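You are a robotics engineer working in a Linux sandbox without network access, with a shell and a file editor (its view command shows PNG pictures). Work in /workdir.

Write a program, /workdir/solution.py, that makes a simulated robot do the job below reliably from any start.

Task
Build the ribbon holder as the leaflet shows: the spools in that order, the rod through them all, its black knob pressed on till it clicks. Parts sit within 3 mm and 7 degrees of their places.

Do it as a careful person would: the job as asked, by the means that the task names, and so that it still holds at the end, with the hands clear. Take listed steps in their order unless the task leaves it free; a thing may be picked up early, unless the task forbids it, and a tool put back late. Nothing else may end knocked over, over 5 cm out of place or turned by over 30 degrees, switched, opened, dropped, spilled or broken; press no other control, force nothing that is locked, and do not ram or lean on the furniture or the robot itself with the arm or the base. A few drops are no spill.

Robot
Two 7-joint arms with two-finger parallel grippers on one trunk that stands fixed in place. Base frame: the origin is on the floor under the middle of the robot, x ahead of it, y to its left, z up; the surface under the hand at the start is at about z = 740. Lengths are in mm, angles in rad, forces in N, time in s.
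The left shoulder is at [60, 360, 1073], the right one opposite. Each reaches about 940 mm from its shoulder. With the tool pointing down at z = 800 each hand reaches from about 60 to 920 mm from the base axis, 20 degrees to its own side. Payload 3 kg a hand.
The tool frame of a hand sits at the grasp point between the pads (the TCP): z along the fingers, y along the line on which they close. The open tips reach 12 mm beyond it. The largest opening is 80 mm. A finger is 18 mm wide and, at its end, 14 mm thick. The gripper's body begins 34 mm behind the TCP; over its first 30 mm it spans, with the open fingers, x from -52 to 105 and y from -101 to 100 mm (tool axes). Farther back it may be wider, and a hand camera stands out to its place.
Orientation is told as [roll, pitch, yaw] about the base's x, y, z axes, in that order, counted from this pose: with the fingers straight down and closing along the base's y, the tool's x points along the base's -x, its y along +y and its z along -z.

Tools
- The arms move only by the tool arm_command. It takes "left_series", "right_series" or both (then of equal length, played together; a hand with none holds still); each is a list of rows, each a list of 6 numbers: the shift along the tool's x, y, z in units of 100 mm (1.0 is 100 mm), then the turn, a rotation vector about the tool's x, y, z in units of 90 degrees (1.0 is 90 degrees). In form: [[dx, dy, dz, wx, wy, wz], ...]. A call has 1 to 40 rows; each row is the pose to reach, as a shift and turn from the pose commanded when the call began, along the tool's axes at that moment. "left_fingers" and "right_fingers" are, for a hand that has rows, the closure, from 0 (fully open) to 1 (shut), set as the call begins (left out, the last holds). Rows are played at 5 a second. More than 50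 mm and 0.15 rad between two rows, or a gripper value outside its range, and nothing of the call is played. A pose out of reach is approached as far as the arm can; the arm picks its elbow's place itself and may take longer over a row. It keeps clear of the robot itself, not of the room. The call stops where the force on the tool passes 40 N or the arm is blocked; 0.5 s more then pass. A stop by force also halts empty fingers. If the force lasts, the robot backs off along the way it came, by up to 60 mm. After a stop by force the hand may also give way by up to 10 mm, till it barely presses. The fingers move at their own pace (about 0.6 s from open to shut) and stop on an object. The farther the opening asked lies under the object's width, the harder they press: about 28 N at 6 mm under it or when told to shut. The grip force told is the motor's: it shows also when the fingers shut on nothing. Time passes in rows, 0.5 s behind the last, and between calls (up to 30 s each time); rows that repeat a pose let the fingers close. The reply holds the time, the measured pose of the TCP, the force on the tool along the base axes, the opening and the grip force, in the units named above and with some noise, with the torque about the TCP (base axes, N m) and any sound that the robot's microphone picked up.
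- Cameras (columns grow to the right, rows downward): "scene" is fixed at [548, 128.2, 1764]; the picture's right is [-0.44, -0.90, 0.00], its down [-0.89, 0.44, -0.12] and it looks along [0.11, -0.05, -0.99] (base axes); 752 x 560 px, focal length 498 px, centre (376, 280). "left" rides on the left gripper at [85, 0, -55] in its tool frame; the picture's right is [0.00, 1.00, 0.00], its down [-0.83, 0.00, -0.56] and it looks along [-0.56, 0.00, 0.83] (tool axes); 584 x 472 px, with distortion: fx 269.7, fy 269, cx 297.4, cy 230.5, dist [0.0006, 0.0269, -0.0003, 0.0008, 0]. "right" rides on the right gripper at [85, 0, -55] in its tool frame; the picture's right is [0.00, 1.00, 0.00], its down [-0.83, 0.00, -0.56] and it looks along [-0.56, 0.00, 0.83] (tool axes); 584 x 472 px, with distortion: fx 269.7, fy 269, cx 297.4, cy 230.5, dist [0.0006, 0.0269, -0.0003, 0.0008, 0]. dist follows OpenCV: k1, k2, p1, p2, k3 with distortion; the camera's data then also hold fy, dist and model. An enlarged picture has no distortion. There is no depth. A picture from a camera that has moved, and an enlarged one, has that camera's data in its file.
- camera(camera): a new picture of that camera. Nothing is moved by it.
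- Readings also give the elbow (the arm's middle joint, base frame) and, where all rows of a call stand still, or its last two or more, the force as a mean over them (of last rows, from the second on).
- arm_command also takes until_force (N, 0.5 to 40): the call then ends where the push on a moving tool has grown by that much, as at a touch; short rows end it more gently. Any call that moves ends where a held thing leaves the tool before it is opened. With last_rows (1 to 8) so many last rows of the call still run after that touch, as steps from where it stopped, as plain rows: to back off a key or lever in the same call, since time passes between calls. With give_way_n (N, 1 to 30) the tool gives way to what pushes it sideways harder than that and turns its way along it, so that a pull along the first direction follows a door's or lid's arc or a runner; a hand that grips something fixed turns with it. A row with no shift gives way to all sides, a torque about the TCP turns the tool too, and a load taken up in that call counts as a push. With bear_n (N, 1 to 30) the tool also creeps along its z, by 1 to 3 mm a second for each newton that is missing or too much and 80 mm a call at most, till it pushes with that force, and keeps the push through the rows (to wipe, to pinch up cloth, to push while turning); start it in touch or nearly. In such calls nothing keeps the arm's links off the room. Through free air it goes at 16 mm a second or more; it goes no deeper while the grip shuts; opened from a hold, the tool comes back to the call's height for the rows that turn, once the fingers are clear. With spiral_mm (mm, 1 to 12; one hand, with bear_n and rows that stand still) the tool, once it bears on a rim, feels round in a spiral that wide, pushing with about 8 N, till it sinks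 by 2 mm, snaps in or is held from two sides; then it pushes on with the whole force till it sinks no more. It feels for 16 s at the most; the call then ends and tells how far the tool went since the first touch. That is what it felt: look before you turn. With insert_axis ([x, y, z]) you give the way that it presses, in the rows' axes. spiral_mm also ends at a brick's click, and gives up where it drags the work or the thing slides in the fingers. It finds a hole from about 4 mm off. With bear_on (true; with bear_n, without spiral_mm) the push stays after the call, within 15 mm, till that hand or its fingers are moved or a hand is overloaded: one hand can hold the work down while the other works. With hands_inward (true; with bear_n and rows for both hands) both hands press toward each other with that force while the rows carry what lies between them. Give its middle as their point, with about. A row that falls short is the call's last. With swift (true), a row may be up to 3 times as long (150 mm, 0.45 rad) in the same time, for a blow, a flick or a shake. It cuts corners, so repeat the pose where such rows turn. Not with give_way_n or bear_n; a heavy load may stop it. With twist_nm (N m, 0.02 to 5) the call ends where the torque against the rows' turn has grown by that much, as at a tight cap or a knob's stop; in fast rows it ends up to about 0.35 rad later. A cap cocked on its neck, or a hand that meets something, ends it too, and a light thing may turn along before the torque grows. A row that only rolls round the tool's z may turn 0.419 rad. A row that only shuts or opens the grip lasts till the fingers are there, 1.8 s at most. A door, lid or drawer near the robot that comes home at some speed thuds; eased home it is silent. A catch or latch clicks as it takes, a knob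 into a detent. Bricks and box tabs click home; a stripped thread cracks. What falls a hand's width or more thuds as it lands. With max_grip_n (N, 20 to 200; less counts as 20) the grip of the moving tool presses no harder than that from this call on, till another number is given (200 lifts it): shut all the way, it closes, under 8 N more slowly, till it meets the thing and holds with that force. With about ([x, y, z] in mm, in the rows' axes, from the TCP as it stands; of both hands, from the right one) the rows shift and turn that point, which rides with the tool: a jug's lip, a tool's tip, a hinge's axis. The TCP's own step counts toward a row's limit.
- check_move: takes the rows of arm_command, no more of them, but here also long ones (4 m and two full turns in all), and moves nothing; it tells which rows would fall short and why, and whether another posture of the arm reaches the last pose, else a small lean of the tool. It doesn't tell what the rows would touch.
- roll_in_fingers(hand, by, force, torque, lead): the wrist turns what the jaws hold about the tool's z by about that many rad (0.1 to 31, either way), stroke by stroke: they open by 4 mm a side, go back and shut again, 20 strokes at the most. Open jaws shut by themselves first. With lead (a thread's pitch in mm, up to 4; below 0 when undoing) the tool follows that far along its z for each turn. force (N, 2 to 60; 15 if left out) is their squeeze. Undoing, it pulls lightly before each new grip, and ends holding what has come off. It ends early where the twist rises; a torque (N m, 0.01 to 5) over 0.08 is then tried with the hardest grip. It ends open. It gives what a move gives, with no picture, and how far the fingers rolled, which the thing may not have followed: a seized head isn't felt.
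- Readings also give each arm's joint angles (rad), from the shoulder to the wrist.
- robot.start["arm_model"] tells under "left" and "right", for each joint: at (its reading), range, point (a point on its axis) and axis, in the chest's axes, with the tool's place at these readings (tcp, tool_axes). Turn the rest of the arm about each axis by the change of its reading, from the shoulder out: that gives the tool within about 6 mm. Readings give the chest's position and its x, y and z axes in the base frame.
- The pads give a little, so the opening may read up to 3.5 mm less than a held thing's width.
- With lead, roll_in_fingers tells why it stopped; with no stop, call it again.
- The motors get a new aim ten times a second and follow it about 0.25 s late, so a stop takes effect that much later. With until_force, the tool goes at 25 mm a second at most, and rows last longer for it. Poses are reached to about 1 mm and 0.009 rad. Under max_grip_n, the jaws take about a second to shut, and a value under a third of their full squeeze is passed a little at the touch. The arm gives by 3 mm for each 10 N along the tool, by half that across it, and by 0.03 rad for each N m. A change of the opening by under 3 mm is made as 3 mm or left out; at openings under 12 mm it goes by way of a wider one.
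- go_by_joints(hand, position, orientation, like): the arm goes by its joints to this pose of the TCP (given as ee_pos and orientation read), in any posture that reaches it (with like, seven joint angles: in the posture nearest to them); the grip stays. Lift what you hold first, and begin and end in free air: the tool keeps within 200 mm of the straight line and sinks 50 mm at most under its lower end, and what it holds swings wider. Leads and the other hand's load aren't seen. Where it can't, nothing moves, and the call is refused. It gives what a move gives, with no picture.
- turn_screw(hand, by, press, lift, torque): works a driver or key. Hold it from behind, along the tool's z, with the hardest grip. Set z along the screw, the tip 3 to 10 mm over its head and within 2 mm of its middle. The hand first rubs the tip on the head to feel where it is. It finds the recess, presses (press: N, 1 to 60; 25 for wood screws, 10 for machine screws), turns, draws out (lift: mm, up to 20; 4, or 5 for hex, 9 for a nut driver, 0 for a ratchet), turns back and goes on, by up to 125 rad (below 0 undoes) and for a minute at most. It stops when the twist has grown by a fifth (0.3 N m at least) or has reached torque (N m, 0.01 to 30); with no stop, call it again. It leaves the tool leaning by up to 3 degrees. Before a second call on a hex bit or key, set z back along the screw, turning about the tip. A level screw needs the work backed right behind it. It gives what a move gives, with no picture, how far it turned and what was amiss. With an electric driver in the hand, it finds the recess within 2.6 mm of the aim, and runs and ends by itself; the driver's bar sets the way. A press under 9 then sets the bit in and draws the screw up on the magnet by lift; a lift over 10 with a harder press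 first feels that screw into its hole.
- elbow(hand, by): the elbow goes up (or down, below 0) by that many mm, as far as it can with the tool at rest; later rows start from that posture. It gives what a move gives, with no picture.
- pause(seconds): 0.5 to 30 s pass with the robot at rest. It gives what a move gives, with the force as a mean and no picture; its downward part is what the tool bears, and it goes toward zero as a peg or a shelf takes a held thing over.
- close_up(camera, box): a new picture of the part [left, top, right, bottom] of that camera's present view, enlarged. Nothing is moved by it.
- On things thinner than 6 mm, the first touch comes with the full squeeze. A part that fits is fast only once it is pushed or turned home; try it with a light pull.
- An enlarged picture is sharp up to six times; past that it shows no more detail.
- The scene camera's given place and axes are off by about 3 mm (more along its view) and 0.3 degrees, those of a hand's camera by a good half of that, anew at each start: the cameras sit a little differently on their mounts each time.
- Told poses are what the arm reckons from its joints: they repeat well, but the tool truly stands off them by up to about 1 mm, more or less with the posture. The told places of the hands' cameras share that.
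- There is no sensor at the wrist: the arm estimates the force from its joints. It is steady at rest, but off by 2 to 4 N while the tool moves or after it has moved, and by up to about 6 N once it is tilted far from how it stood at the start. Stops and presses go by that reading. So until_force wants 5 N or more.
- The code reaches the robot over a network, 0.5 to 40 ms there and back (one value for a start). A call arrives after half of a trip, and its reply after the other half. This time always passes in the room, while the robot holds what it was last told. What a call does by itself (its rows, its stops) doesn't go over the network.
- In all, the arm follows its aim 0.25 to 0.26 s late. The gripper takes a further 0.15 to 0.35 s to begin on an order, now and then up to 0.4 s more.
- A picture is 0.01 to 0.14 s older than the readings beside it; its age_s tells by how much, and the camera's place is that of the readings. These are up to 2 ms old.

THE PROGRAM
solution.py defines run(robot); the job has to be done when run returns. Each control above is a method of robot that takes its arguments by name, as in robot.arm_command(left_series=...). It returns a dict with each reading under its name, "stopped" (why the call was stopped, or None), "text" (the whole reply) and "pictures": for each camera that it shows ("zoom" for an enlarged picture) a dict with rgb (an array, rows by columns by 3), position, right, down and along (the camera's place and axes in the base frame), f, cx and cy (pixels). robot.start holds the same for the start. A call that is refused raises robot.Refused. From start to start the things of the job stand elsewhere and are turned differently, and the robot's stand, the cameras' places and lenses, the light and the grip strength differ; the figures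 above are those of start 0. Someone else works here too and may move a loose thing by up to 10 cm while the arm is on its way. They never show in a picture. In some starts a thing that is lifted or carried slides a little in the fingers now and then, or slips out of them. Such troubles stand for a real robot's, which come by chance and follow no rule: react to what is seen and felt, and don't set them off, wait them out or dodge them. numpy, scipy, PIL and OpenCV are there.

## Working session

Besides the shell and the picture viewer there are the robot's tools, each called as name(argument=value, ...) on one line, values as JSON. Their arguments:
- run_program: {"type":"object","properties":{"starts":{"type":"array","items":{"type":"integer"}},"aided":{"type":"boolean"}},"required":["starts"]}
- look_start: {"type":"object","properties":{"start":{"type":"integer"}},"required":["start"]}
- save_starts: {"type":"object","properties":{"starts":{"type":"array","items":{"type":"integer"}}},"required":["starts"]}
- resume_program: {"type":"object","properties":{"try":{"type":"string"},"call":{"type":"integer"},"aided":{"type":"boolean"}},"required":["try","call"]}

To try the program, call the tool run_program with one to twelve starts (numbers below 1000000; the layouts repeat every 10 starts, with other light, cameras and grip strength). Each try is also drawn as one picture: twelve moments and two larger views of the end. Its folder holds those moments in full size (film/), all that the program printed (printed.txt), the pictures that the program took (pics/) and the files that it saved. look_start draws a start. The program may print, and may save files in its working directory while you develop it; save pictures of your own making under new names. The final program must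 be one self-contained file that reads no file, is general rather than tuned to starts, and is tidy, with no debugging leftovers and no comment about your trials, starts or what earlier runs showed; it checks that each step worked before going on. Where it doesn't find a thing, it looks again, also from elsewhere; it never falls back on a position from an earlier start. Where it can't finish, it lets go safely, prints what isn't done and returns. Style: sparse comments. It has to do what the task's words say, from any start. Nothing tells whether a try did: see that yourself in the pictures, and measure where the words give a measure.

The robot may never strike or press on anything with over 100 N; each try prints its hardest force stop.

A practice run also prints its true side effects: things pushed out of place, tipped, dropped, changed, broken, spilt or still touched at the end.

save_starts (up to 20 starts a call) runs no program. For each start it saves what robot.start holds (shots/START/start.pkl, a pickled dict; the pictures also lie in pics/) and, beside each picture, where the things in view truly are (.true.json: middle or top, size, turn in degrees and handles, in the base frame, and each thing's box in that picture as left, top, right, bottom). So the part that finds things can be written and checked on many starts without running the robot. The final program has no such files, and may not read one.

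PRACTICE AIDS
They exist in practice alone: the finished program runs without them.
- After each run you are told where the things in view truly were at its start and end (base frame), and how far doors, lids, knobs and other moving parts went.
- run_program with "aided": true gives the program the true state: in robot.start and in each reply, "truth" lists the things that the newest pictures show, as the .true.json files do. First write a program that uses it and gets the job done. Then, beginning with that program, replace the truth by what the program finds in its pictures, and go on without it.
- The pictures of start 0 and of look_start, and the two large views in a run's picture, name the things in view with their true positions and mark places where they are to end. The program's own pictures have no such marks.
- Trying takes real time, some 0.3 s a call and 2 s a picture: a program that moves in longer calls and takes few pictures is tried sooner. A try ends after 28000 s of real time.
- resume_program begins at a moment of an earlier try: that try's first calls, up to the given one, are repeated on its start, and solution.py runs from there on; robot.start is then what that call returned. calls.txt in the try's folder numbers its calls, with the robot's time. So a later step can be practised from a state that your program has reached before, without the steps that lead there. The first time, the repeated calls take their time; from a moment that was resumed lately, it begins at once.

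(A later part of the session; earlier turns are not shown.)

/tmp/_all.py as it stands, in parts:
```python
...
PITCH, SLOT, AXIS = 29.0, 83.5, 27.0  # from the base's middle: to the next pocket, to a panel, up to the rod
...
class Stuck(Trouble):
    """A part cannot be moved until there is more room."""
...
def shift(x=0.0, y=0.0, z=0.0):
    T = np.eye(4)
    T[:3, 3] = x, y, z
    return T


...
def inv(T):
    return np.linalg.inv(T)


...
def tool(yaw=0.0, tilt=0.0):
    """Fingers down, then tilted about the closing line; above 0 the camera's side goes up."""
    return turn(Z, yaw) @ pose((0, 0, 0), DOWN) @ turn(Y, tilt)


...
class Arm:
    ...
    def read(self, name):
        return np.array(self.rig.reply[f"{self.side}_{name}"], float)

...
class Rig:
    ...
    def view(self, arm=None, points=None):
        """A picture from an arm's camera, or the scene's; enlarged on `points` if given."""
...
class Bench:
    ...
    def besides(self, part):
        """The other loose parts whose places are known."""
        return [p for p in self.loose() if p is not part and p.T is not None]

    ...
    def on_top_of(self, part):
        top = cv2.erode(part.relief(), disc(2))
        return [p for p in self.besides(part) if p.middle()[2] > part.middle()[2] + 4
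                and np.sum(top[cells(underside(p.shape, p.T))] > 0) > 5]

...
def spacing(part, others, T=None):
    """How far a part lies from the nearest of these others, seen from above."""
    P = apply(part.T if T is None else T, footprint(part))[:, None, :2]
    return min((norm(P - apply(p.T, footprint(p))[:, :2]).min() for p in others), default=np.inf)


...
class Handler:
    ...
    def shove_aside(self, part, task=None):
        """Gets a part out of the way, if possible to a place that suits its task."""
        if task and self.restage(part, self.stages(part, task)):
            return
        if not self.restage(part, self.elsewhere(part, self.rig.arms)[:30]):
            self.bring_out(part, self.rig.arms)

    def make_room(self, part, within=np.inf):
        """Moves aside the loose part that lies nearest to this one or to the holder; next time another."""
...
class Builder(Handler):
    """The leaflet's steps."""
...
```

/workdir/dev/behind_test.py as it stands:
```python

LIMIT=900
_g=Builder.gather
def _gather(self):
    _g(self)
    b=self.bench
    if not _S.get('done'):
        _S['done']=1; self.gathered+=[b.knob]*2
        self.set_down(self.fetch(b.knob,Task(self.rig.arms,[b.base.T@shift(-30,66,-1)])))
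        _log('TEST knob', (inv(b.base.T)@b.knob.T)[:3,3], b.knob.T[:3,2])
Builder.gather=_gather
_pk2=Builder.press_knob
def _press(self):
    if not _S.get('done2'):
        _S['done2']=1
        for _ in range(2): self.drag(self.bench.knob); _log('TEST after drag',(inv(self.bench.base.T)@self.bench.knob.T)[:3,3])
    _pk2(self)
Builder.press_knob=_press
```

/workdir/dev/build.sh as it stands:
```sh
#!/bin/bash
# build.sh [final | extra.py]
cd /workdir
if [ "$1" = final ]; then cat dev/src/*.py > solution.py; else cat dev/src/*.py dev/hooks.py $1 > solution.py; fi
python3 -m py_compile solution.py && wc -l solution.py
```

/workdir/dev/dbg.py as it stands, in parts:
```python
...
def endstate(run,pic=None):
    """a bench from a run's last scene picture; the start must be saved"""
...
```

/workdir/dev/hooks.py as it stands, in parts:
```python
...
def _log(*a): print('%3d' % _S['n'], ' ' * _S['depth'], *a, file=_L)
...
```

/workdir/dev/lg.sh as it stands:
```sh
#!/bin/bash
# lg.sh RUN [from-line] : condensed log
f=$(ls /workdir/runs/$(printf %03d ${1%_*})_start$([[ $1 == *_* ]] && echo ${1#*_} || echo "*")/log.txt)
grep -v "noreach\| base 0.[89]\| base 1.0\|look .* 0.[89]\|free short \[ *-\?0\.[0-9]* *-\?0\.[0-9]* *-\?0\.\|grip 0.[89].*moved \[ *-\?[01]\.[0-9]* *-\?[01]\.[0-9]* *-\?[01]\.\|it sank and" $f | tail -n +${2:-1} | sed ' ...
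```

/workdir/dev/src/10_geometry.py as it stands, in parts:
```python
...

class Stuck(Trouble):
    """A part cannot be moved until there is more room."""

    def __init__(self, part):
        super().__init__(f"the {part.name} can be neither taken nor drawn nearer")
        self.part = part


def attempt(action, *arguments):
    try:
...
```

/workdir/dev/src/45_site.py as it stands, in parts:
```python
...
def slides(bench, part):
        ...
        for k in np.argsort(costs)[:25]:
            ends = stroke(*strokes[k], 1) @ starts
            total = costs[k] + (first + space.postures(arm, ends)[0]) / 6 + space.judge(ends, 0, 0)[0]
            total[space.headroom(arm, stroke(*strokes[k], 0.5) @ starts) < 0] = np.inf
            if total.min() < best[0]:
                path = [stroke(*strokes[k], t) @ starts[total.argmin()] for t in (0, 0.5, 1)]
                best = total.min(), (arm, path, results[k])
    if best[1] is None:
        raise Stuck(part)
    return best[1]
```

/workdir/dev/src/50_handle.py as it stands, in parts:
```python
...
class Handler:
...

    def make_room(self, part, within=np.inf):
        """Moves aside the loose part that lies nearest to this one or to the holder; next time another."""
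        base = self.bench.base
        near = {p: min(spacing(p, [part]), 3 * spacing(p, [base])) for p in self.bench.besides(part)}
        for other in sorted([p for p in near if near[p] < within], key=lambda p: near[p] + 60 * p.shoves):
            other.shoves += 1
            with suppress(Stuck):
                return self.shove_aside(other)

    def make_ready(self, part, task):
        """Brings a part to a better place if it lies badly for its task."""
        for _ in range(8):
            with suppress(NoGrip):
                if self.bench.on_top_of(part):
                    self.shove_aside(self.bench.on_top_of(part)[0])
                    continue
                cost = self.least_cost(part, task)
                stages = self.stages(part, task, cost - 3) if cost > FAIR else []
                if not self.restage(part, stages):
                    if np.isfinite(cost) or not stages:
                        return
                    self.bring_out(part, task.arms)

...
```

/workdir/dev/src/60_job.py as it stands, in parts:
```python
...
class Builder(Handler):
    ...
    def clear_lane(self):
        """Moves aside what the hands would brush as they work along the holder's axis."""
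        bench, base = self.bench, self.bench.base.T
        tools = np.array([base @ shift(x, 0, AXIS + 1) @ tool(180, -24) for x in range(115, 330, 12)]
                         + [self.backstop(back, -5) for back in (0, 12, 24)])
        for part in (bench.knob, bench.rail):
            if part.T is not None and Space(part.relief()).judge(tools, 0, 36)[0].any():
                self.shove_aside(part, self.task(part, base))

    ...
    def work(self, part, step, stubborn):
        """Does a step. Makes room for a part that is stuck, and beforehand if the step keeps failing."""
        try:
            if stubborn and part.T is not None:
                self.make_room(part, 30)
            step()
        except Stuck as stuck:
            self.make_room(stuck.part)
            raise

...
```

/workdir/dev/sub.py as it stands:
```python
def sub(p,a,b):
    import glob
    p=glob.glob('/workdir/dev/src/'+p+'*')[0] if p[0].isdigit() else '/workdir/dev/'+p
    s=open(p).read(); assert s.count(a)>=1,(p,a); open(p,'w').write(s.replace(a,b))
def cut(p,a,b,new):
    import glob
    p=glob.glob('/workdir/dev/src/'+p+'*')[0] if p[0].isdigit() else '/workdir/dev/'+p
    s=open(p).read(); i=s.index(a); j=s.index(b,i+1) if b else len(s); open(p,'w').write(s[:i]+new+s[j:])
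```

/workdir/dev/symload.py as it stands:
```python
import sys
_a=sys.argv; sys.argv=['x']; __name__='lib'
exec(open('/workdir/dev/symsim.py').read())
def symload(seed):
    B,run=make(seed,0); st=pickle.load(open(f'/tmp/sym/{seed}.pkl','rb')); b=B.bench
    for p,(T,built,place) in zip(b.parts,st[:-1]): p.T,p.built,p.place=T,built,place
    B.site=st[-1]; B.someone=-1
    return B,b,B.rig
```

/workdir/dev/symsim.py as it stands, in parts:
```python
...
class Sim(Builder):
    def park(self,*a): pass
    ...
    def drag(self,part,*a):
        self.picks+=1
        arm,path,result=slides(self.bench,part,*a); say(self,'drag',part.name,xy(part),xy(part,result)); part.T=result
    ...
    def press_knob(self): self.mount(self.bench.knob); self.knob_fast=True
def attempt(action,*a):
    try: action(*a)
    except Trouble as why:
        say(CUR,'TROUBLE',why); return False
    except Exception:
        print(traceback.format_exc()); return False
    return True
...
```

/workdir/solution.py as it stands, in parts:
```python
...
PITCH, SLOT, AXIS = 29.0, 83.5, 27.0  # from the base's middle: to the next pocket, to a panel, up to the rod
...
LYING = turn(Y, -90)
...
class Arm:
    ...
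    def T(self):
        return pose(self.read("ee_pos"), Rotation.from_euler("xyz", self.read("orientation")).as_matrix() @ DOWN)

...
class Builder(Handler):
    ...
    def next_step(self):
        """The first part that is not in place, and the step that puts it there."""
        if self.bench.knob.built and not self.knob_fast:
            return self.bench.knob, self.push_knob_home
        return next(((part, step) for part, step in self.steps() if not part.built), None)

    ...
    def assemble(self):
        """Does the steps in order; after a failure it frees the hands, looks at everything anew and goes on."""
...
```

View /workdir/runs/060_start304/film.png

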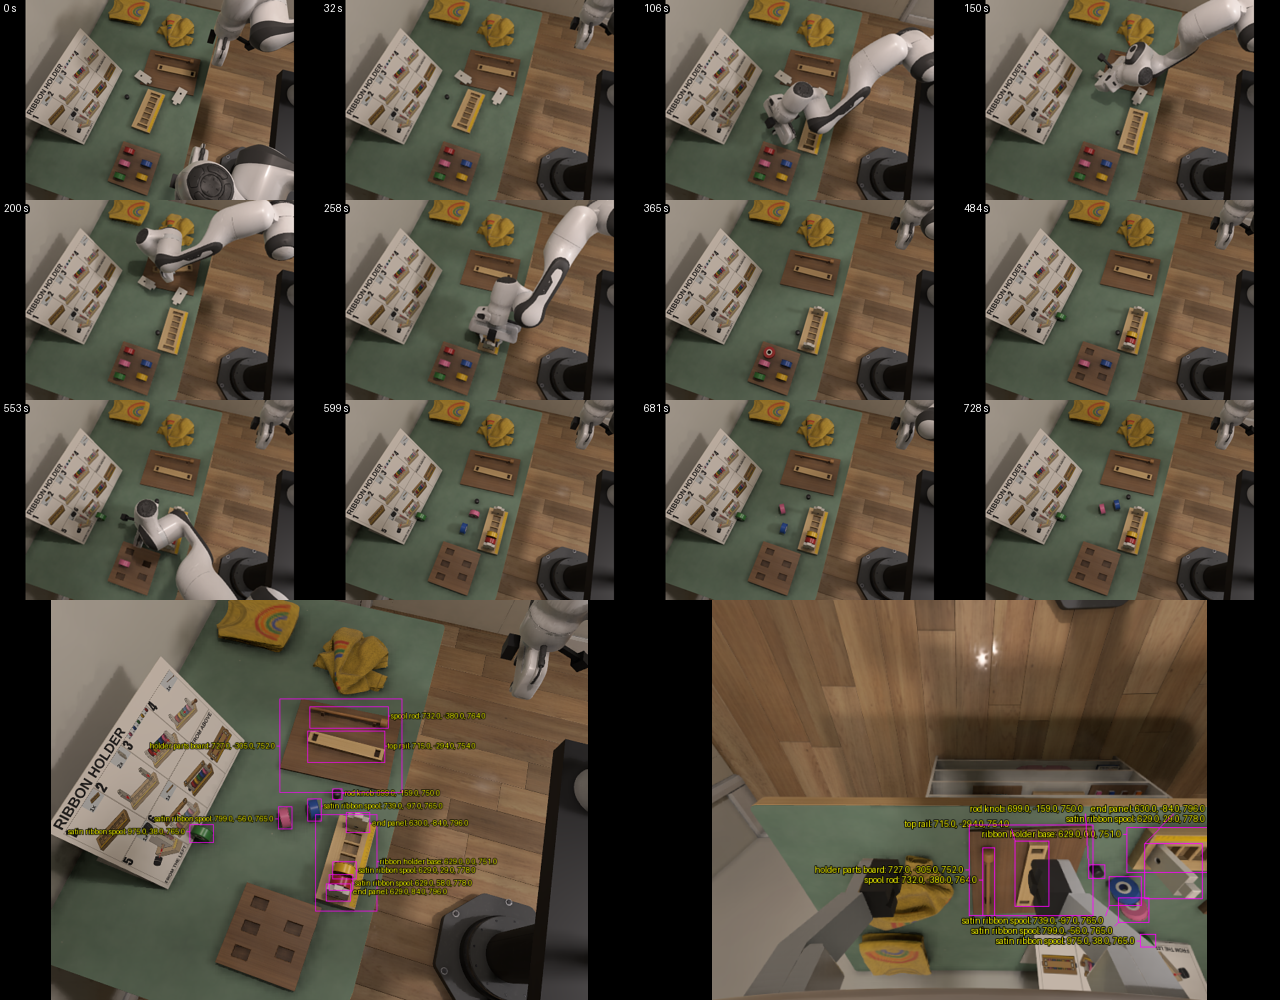

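```bash
cd /workdir; python3 - <<'E'
exec(open('dev/sub.py').read())
cut('10','''class Stuck(Trouble):''','''def attempt''','''class Stuck(Trouble):
    """A part cannot be moved, unless the parts within some distance of it make room."""

    def __init__(self, part, within):
        super().__init__(f"the {part.name} can be neither taken nor drawn nearer")
        self.part, self.within = part, within


''')
sub('45','raise Stuck(part)','raise Stuck(part, 110)')
sub('50','raise Stuck(part)','raise Stuck(part, np.inf)')
cut('50','''    def make_room(self''','''    def make_ready''','''    def make_room(self, part, within):
        """Moves aside the nearest loose part that is this close to another, or lies on the base; next time the next."""
        bench = self.bench
        near = {p: spacing(p, [part]) for p in bench.besides(part)} | {p: 0 for p in bench.on_top_of(bench.base)}
        for other in sorted(near, key=lambda p: near[p] + 60 * p.shoves):
            if other is not part and near[other] < within and other.shoves < 3:
                other.shoves += 1
                with suppress(Stuck):
                    return self.shove_aside(other)

''')
sub('60','self.make_room(stuck.part)','self.make_room(stuck.part, stuck.within)')
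sub('60','shift(x, 0, AXIS + 1) @ tool(180, -24) for x in range(115','shift(x, 0, AXIS + 3) @ tool(180, -24) for x in range(115')
E
python3 --version
cat >> dev/behind_test.py <<'E'
_lw=Builder.lower
def _lower(self,part,*a):
    if part is self.bench.spools[0]:
        for _ in range(2): self.drag(self.bench.knob); _log('TEST after drag',(inv(self.bench.base.T)@self.bench.knob.T)[:3,3])
        self.park(*self.rig.arms); self.rig.view()
        raise KeyboardInterrupt
    _lw(self,part,*a)
Builder.lower=_lower
_fp=fingertip_poses
def fingertip_poses(*a):
    poses,cost=_fp(*a); k=np.arange(len(cost))%(len(cost)//3)
    return poses,np.where(k<18,np.inf,cost)
E
dev/build.sh dev/behind_test.py; export OMP_NUM_THREADS=1 OPENBLAS_NUM_THREADS=1; (nohup nice python3 dev/symsim.py 440 560 0.35 > /tmp/sa.txt 2>&1 &)
```

```text
Python 3.13.15
2523 solution.py
```

run_program(starts=[294])

```text
start 294: the program ran to its end; ended at 274 s after 169 calls; force stops 0; side effects: none; picture: runs/061_start294/film.png
truly, at the start (base frame, mm): ribbon holder base middle [769.0, -60.0, 751.0], turned -94.0 degrees; satin ribbon spool middle [790.0, 151.0, 771.0], turned 37.0 degrees; satin ribbon spool middle [702.0, 236.0, 771.0], turned 36.0 degrees; satin ribbon spool middle [793.0, 260.0, 771.0], turned 36.0 degrees; satin ribbon spool middle [700.0, 180.0, 771.0], turned 37.0 degrees; satin ribbon spool middle [791.0, 206.0, 771.0], turned 36.0 degrees; end panel middle [649.0, -174.0, 751.0], turned 75.0 degrees; end panel middle [849.0, -222.0, 754.0], turned 160.0 degrees; spool rod middle [732.0, -380.0, 764.0], turned -87.0 degrees; top rail middle [700.0, -311.0, 754.0], turned 3.0 degrees; rod knob middle [897.0, -98.0, 750.0], turned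 33.0 degrees; holder parts board middle [727.0, -305.0, 752.0], turned -87.0 degrees
truly, at the end (base frame, mm): ribbon holder base middle [619.0, 0.0, 751.0], turned -90.0 degrees; satin ribbon spool middle [790.0, 151.0, 771.0], turned 37.0 degrees; satin ribbon spool middle [702.0, 236.0, 771.0], turned 36.0 degrees; satin ribbon spool middle [793.0, 260.0, 771.0], turned 36.0 degrees; satin ribbon spool middle [700.0, 180.0, 771.0], turned 37.0 degrees; satin ribbon spool middle [791.0, 206.0, 771.0], turned 36.0 degrees; end panel middle [619.0, -84.0, 796.0], turned 90.0 degrees; end panel middle [619.0, 84.0, 796.0], turned 76.0 degrees; spool rod middle [732.0, -380.0, 764.0], turned -87.0 degrees; top rail middle [700.0, -311.0, 754.0], turned 3.0 degrees; rod knob middle [699.0, 33.0, 751.0], turned 69.0 degrees; holder parts board middle [727.0, -305.0, 752.0], turned -87.0 degrees
DEV STOP
```

```bash
cd /workdir; dev/lg.sh 61 | tail -22; tail -22 runs/061*/calls.txt | cut -c1-60 | head -0; python3 - <<'E'
import glob,os,cv2,numpy as np
fs=sorted(glob.glob('/workdir/runs/061*/pics/*.png'),key=lambda f:int(os.path.basename(f).split('_')[0]))[-6:]
print(fs)
ims=[cv2.resize(cv2.imread(f),(480,380)) for f in fs]
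cv2.imwrite('/tmp/a.png',np.vstack([np.hstack(ims[:3]),np.hstack(ims[3:])]))
E
```

```text
 75 TEST knob [-29.9 66. -0.2] [-0. -0. 1.]
 87 picked first panel right c2.7 [ 832.3 -216.5 764.4] y159.6 t44.0 -> [620.2 72.4 813.9] y89.9 t-46.0 w47.3
 98 feel right free short [-0.3 1. 7.1] F [-3.1 -0.2 15.6]
102 check panel True 0.87 [618.7 83.8 795.2] moved [-0.2 0.2 0.2] [0.7 0.1 1.3]
102 == lower second panel wall 275
102 restage second panel 5
110 picked second panel right c0.4 [ 653.1 -160.6 756.3] y75.8 t7.6 -> [743.3 -96.3 753.4] y120.3 t0.1 w47.1
116 feel right free short [-0.2 -0.1 3. ] F [ 0. -0.1 6.5]
127 picked second panel right c3.3 [741.9 -93.6 756.8] y120.3 t44.0 -> [618.8 -94.5 812.2] y89.9 t-46.0 w47.3
138 feel right free short [ 0.1 -0.4 7.1] F [-4.9 -0.5 18.5]
142 check panel True 0.85 [619.2 -84. 795.3] moved [ 0.4 -0.1 0.1] [0.9 0. 1.2]
142 drag knob
147 feel right hit short [0.8 0. 7.3] F [-0.3 0.7 1. ]
147 touch right -1.7
148 stroke [696.8 17.5 771.7] y-58.0 t14.9 [716.1 9.5 771.7] y-58.0 t14.9 end [ 1. -1.6 -1.2] [-0. -0. -0.]
153 TEST after drag [-23. 76.4 0.8]
153 drag knob
160 feel left hit short [-0. -0.2 6.4] F [ 0.7 -1.2 0.8]
160 touch left -2.6
161 stroke [708.2 30.2 772. ] y22.2 t15.0 [716.2 49.5 772. ] y22.2 t15.0 end [ 1.4 0. -4.1] [-0.3 -0.3 0.1]
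166 TEST after drag [-33.2 79.8 0.8]
169 END wall 392
['/workdir/runs/061_start294/pics/166_right.png', '/workdir/runs/061_start294/pics/177_right.png', '/workdir/runs/061_start294/pics/178_zoom.png', '/workdir/runs/061_start294/pics/192_left.png', '/workdir/runs/061_start294/pics/193_zoom.png', '/workdir/runs/061_start294/pics/196_scene.png']
```

View /tmp/a.png

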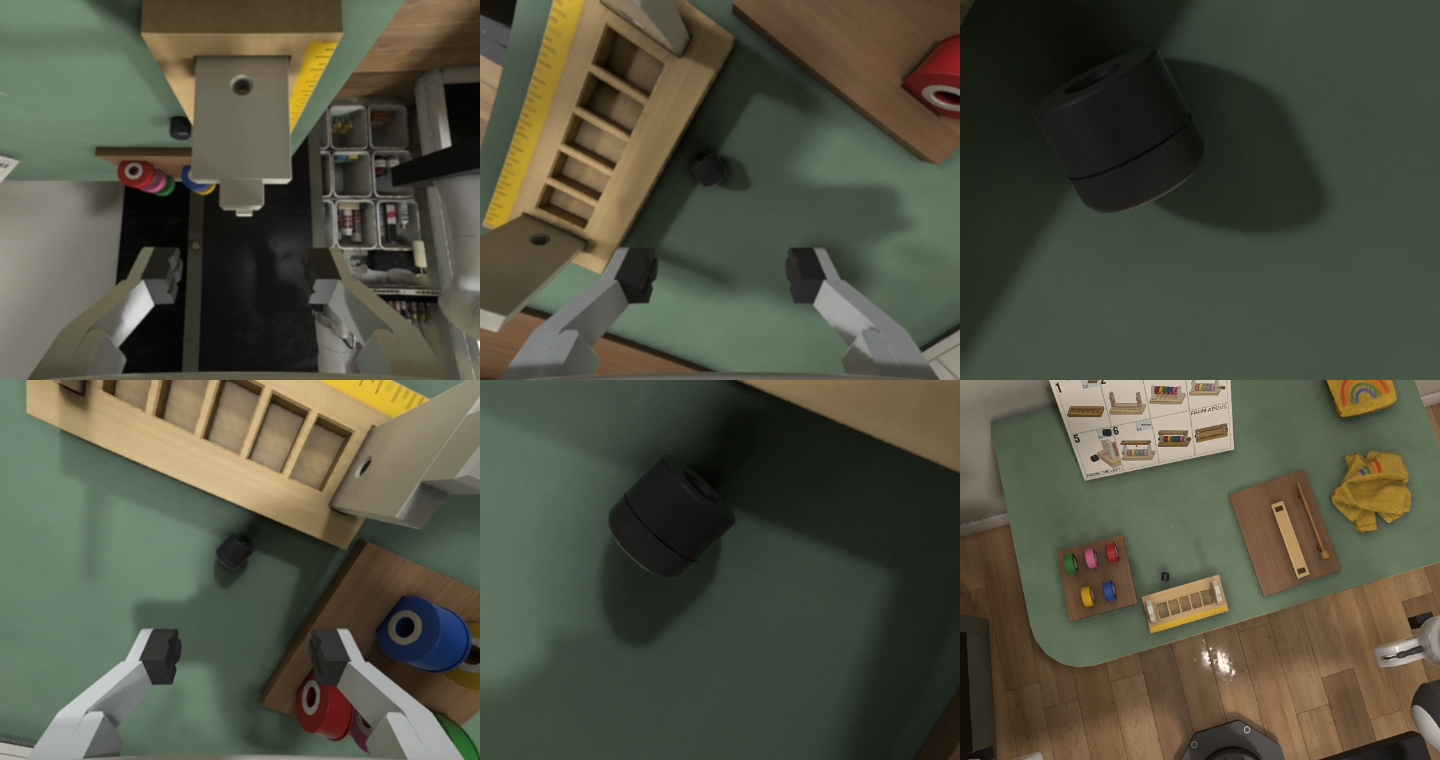

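```bash
cd /workdir; diff -ru dev/src_bak_054 dev/src | grep -v "^ " | grep -v "^-" | cut -c2- | grep -v "^@\|^++\|^iff"; dev/build.sh final; awk 'length>120' solution.py; python3 dev/lint.py; cat /tmp/sa.txt
```

```text
class Stuck(Trouble):
    """A part cannot be moved, unless the parts within some distance of it make room."""

    def __init__(self, part, within):
        super().__init__(f"the {part.name} can be neither taken nor drawn nearer")
        self.part, self.within = part, within


        self.inspected, self.dropped_at, self.misses, self.shoves = None, None, [], 0
    def besides(self, part):
        """The other loose parts whose places are known."""
        return [p for p in self.loose() if p is not part and p.T is not None]

        return [p for p in self.besides(part) if p.middle()[2] > part.middle()[2] + 4
        if part in self.boards:
            return shift(*T[:2, 3], TABLE - part.shape.corners()[:, 2].min()) @ turn(Z, heading(T[:3, 0]))
        if part is self.base:
def spacing(part, others, T=None):
    """How far a part lies from the nearest of these others, seen from above."""
    P = apply(part.T if T is None else T, footprint(part))[:, None, :2]
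    return min((norm(P - apply(p.T, footprint(p))[:, :2]).min() for p in others), default=np.inf)


    """Free places to set a part down, handy for these arms and clear of the base's site; by their costs."""
    found, centres = [], set()
    while len(centres) < 7 and np.isfinite(cost.min()):
                    found.append((cost[at] + 4 * k + max(45 - spacing(part, bench.besides(part), T), 0) / 10, T))
                    centres.add(at)
        cost[norm(PLANE[..., :2] - PLANE[at][:2]) < (55 if at in centres else 20)] = np.inf
    return sorted(found, key=lambda spot: spot[0])
    leans = [(yaw, tilt) for tilt in (20, 30, 40, 48, 56, 64) for yaw in (-25, 0, 25)]
    leans += [(yaw, tilt) for tilt in (15, 30) for yaw in range(50, 311, 20)]
    backs, yaws, tilts = np.array([(back, *lean) for back in (0, 0.3, 0.6) for lean in leans]).T
    poses = np.array([shift(*(middle - away * size * back)[:2], TABLE) @ tool(heading(away) + 180 + yaw, tilt)
                      for back, yaw, tilt in zip(backs, yaws, tilts)]) @ shift(-9, 0, -12)
    return poses, np.where(aloft, np.inf, cost + 9 * backs ** 2 + 30 * ((yaws > 25) | (tilts > 48)))
        raise Stuck(part, 110)
    def stages(self, part, task, limit=np.inf):
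        for cost, T in spots(self.bench, part, task.arms, self.site):
            onward = self.least_cost(part, task, T)
    def elsewhere(self, part, arms, as_it_lies=False):
        return [(cost, T) for cost, T in spots(self.bench, part, arms, self.site, as_it_lies) if gap(T, part.T)[0] > 40]

        if not self.restage(part, self.elsewhere(part, arms, True)):
        if not self.restage(part, self.elsewhere(part, self.rig.arms)[:30]):
    def make_room(self, part, within):
        """Moves aside the nearest loose part that is this close to another, or lies on the base; next time the next."""
        bench = self.bench
        near = {p: spacing(p, [part]) for p in bench.besides(part)} | {p: 0 for p in bench.on_top_of(bench.base)}
        for other in sorted(near, key=lambda p: near[p] + 60 * p.shoves):
            if other is not part and near[other] < within and other.shoves < 3:
                other.shoves += 1
                with suppress(Stuck):
                    return self.shove_aside(other)

        raise Stuck(part, np.inf)
    def shut_in(self, part, before):
        """Whether a part will be hard to get at once those before it are in their places."""
        lift = Task(self.rig.arms, [part.T])
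        lift.before = before
        return self.reach(part) > 740 or self.least_cost(part, lift) > 2 * FAIR

            if before and part.T is not None and self.gathered.count(part) < 2 and self.shut_in(part, before):
        tools = np.array([base @ shift(x, 0, AXIS + 3) @ tool(180, -24) for x in range(115, 330, 12)]
    def work(self, part, step, stubborn):
        """Does a step. Makes room for a part that is stuck, and beforehand if the step keeps failing."""
        try:
            if stubborn and part.T is not None:
                self.make_room(part, 30)
            step()
        except Stuck as stuck:
            self.make_room(stuck.part, stuck.within)
            raise

            if not attempt(self.work, part, step, tries in (TRIES - 4, TRIES - 8)):
2351 solution.py
unused run
undefined {'stuck'}
440 48_244 ok picks 18 slips 4 drags 0 troubles 0  42s
441 48_245 ok picks 24 slips 4 drags 2 troubles 0  72s
442 48_246 ok picks 17 slips 4 drags 1 troubles 0  40s
443 48_247 ok picks 18 slips 4 drags 1 troubles 0  61s
444 48_248 ok picks 20 slips 4 drags 1 troubles 0  90s
445 48_249 ok picks 21 slips 4 drags 2 troubles 0  86s
```

```bash
cd /workdir; python3 - <<'E'
exec(open('dev/sub.py').read())
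sub('50','''        near = {p: spacing(p, [part]) for p in bench.besides(part)} | {p: 0 for p in bench.on_top_of(bench.base)}
        for other in sorted(near, key=lambda p: near[p] + 60 * p.shoves):
            if other is not part and near[other] < within and other.shoves < 3:''','''        near = {p: 0 if p in bench.on_top_of(bench.base) else spacing(p, [part]) for p in bench.besides(part)}
        for other in sorted(near, key=lambda p: near[p] + 60 * p.shoves):
            if near[other] < within and other.shoves < 3:''')
sub('50','''        """Moves aside the nearest loose part that is this close to another, or lies on the base; next time the next."""''','''        """Moves aside a loose part that lies on the base or this close to the given one; each time another."""''')
sub('45','''clear of the base's site; by their costs."""''','''clear of the base's site, with their costs."""''')
E
cat > /tmp/t5.py <<'E'
exec(open('dev/symload.py').read())
V=True
_,b,rig=endstate('54_285')
p,q=b.panels
q.built=True; q.place=shift(-SLOT,0,45)@LYING; q.T=b.base.T@q.place
CUR=B=Sim(rig,b); B.site=b.base.T; B.rng=np.random.default_rng(0); B.story=[]; B.picks=B.slips=0; B.slip=0; B.someone=-1
B.assemble(); print(B.next_step())
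E
timeout 550 python3 /tmp/t5.py | grep -v "spool\|BUILT"; dev/build.sh final; awk 'length>120' solution.py; python3 dev/lint.py; cp solution.py dev/final_062.py; cp -r dev/src dev/src_bak_062; grep -v "troubles 0" /tmp/sa.txt
```

```text
    drag first panel (774,-157,746 -34) (751,-147,746 -34)
    pick first panel (751,-147,746 -34) r5.3(769,-159,760 y-34 t-7 > 736,-270,768 y90 t-7)
      set (736,-292,754 89)
    pick first panel (736,-292,754 89) r3.1(736,-274,764 y90 t44 > 632,-113,814 y89 t-45)
    pick rod (781,-389,763 -4) r3.9(681,-383,772 y-4 t-21 > 632,-122,787 y89 t-21)
    pick knob (689,-181,751 -130) r5.3(690,-182,763 y-40 t18 > 750,38,763 y150 t18)
      set (752,38,751 59)
    pick knob (752,38,751 59) l5.4(755,43,756 y59 t30 > 633,87,784 y89 t30)
    pick top rail (832,-125,746 150) r1.9(830,-124,756 y150 t24 > 632,-17,845 y89 t24)
None
2351 solution.py
unused run
undefined {'stuck'}
```

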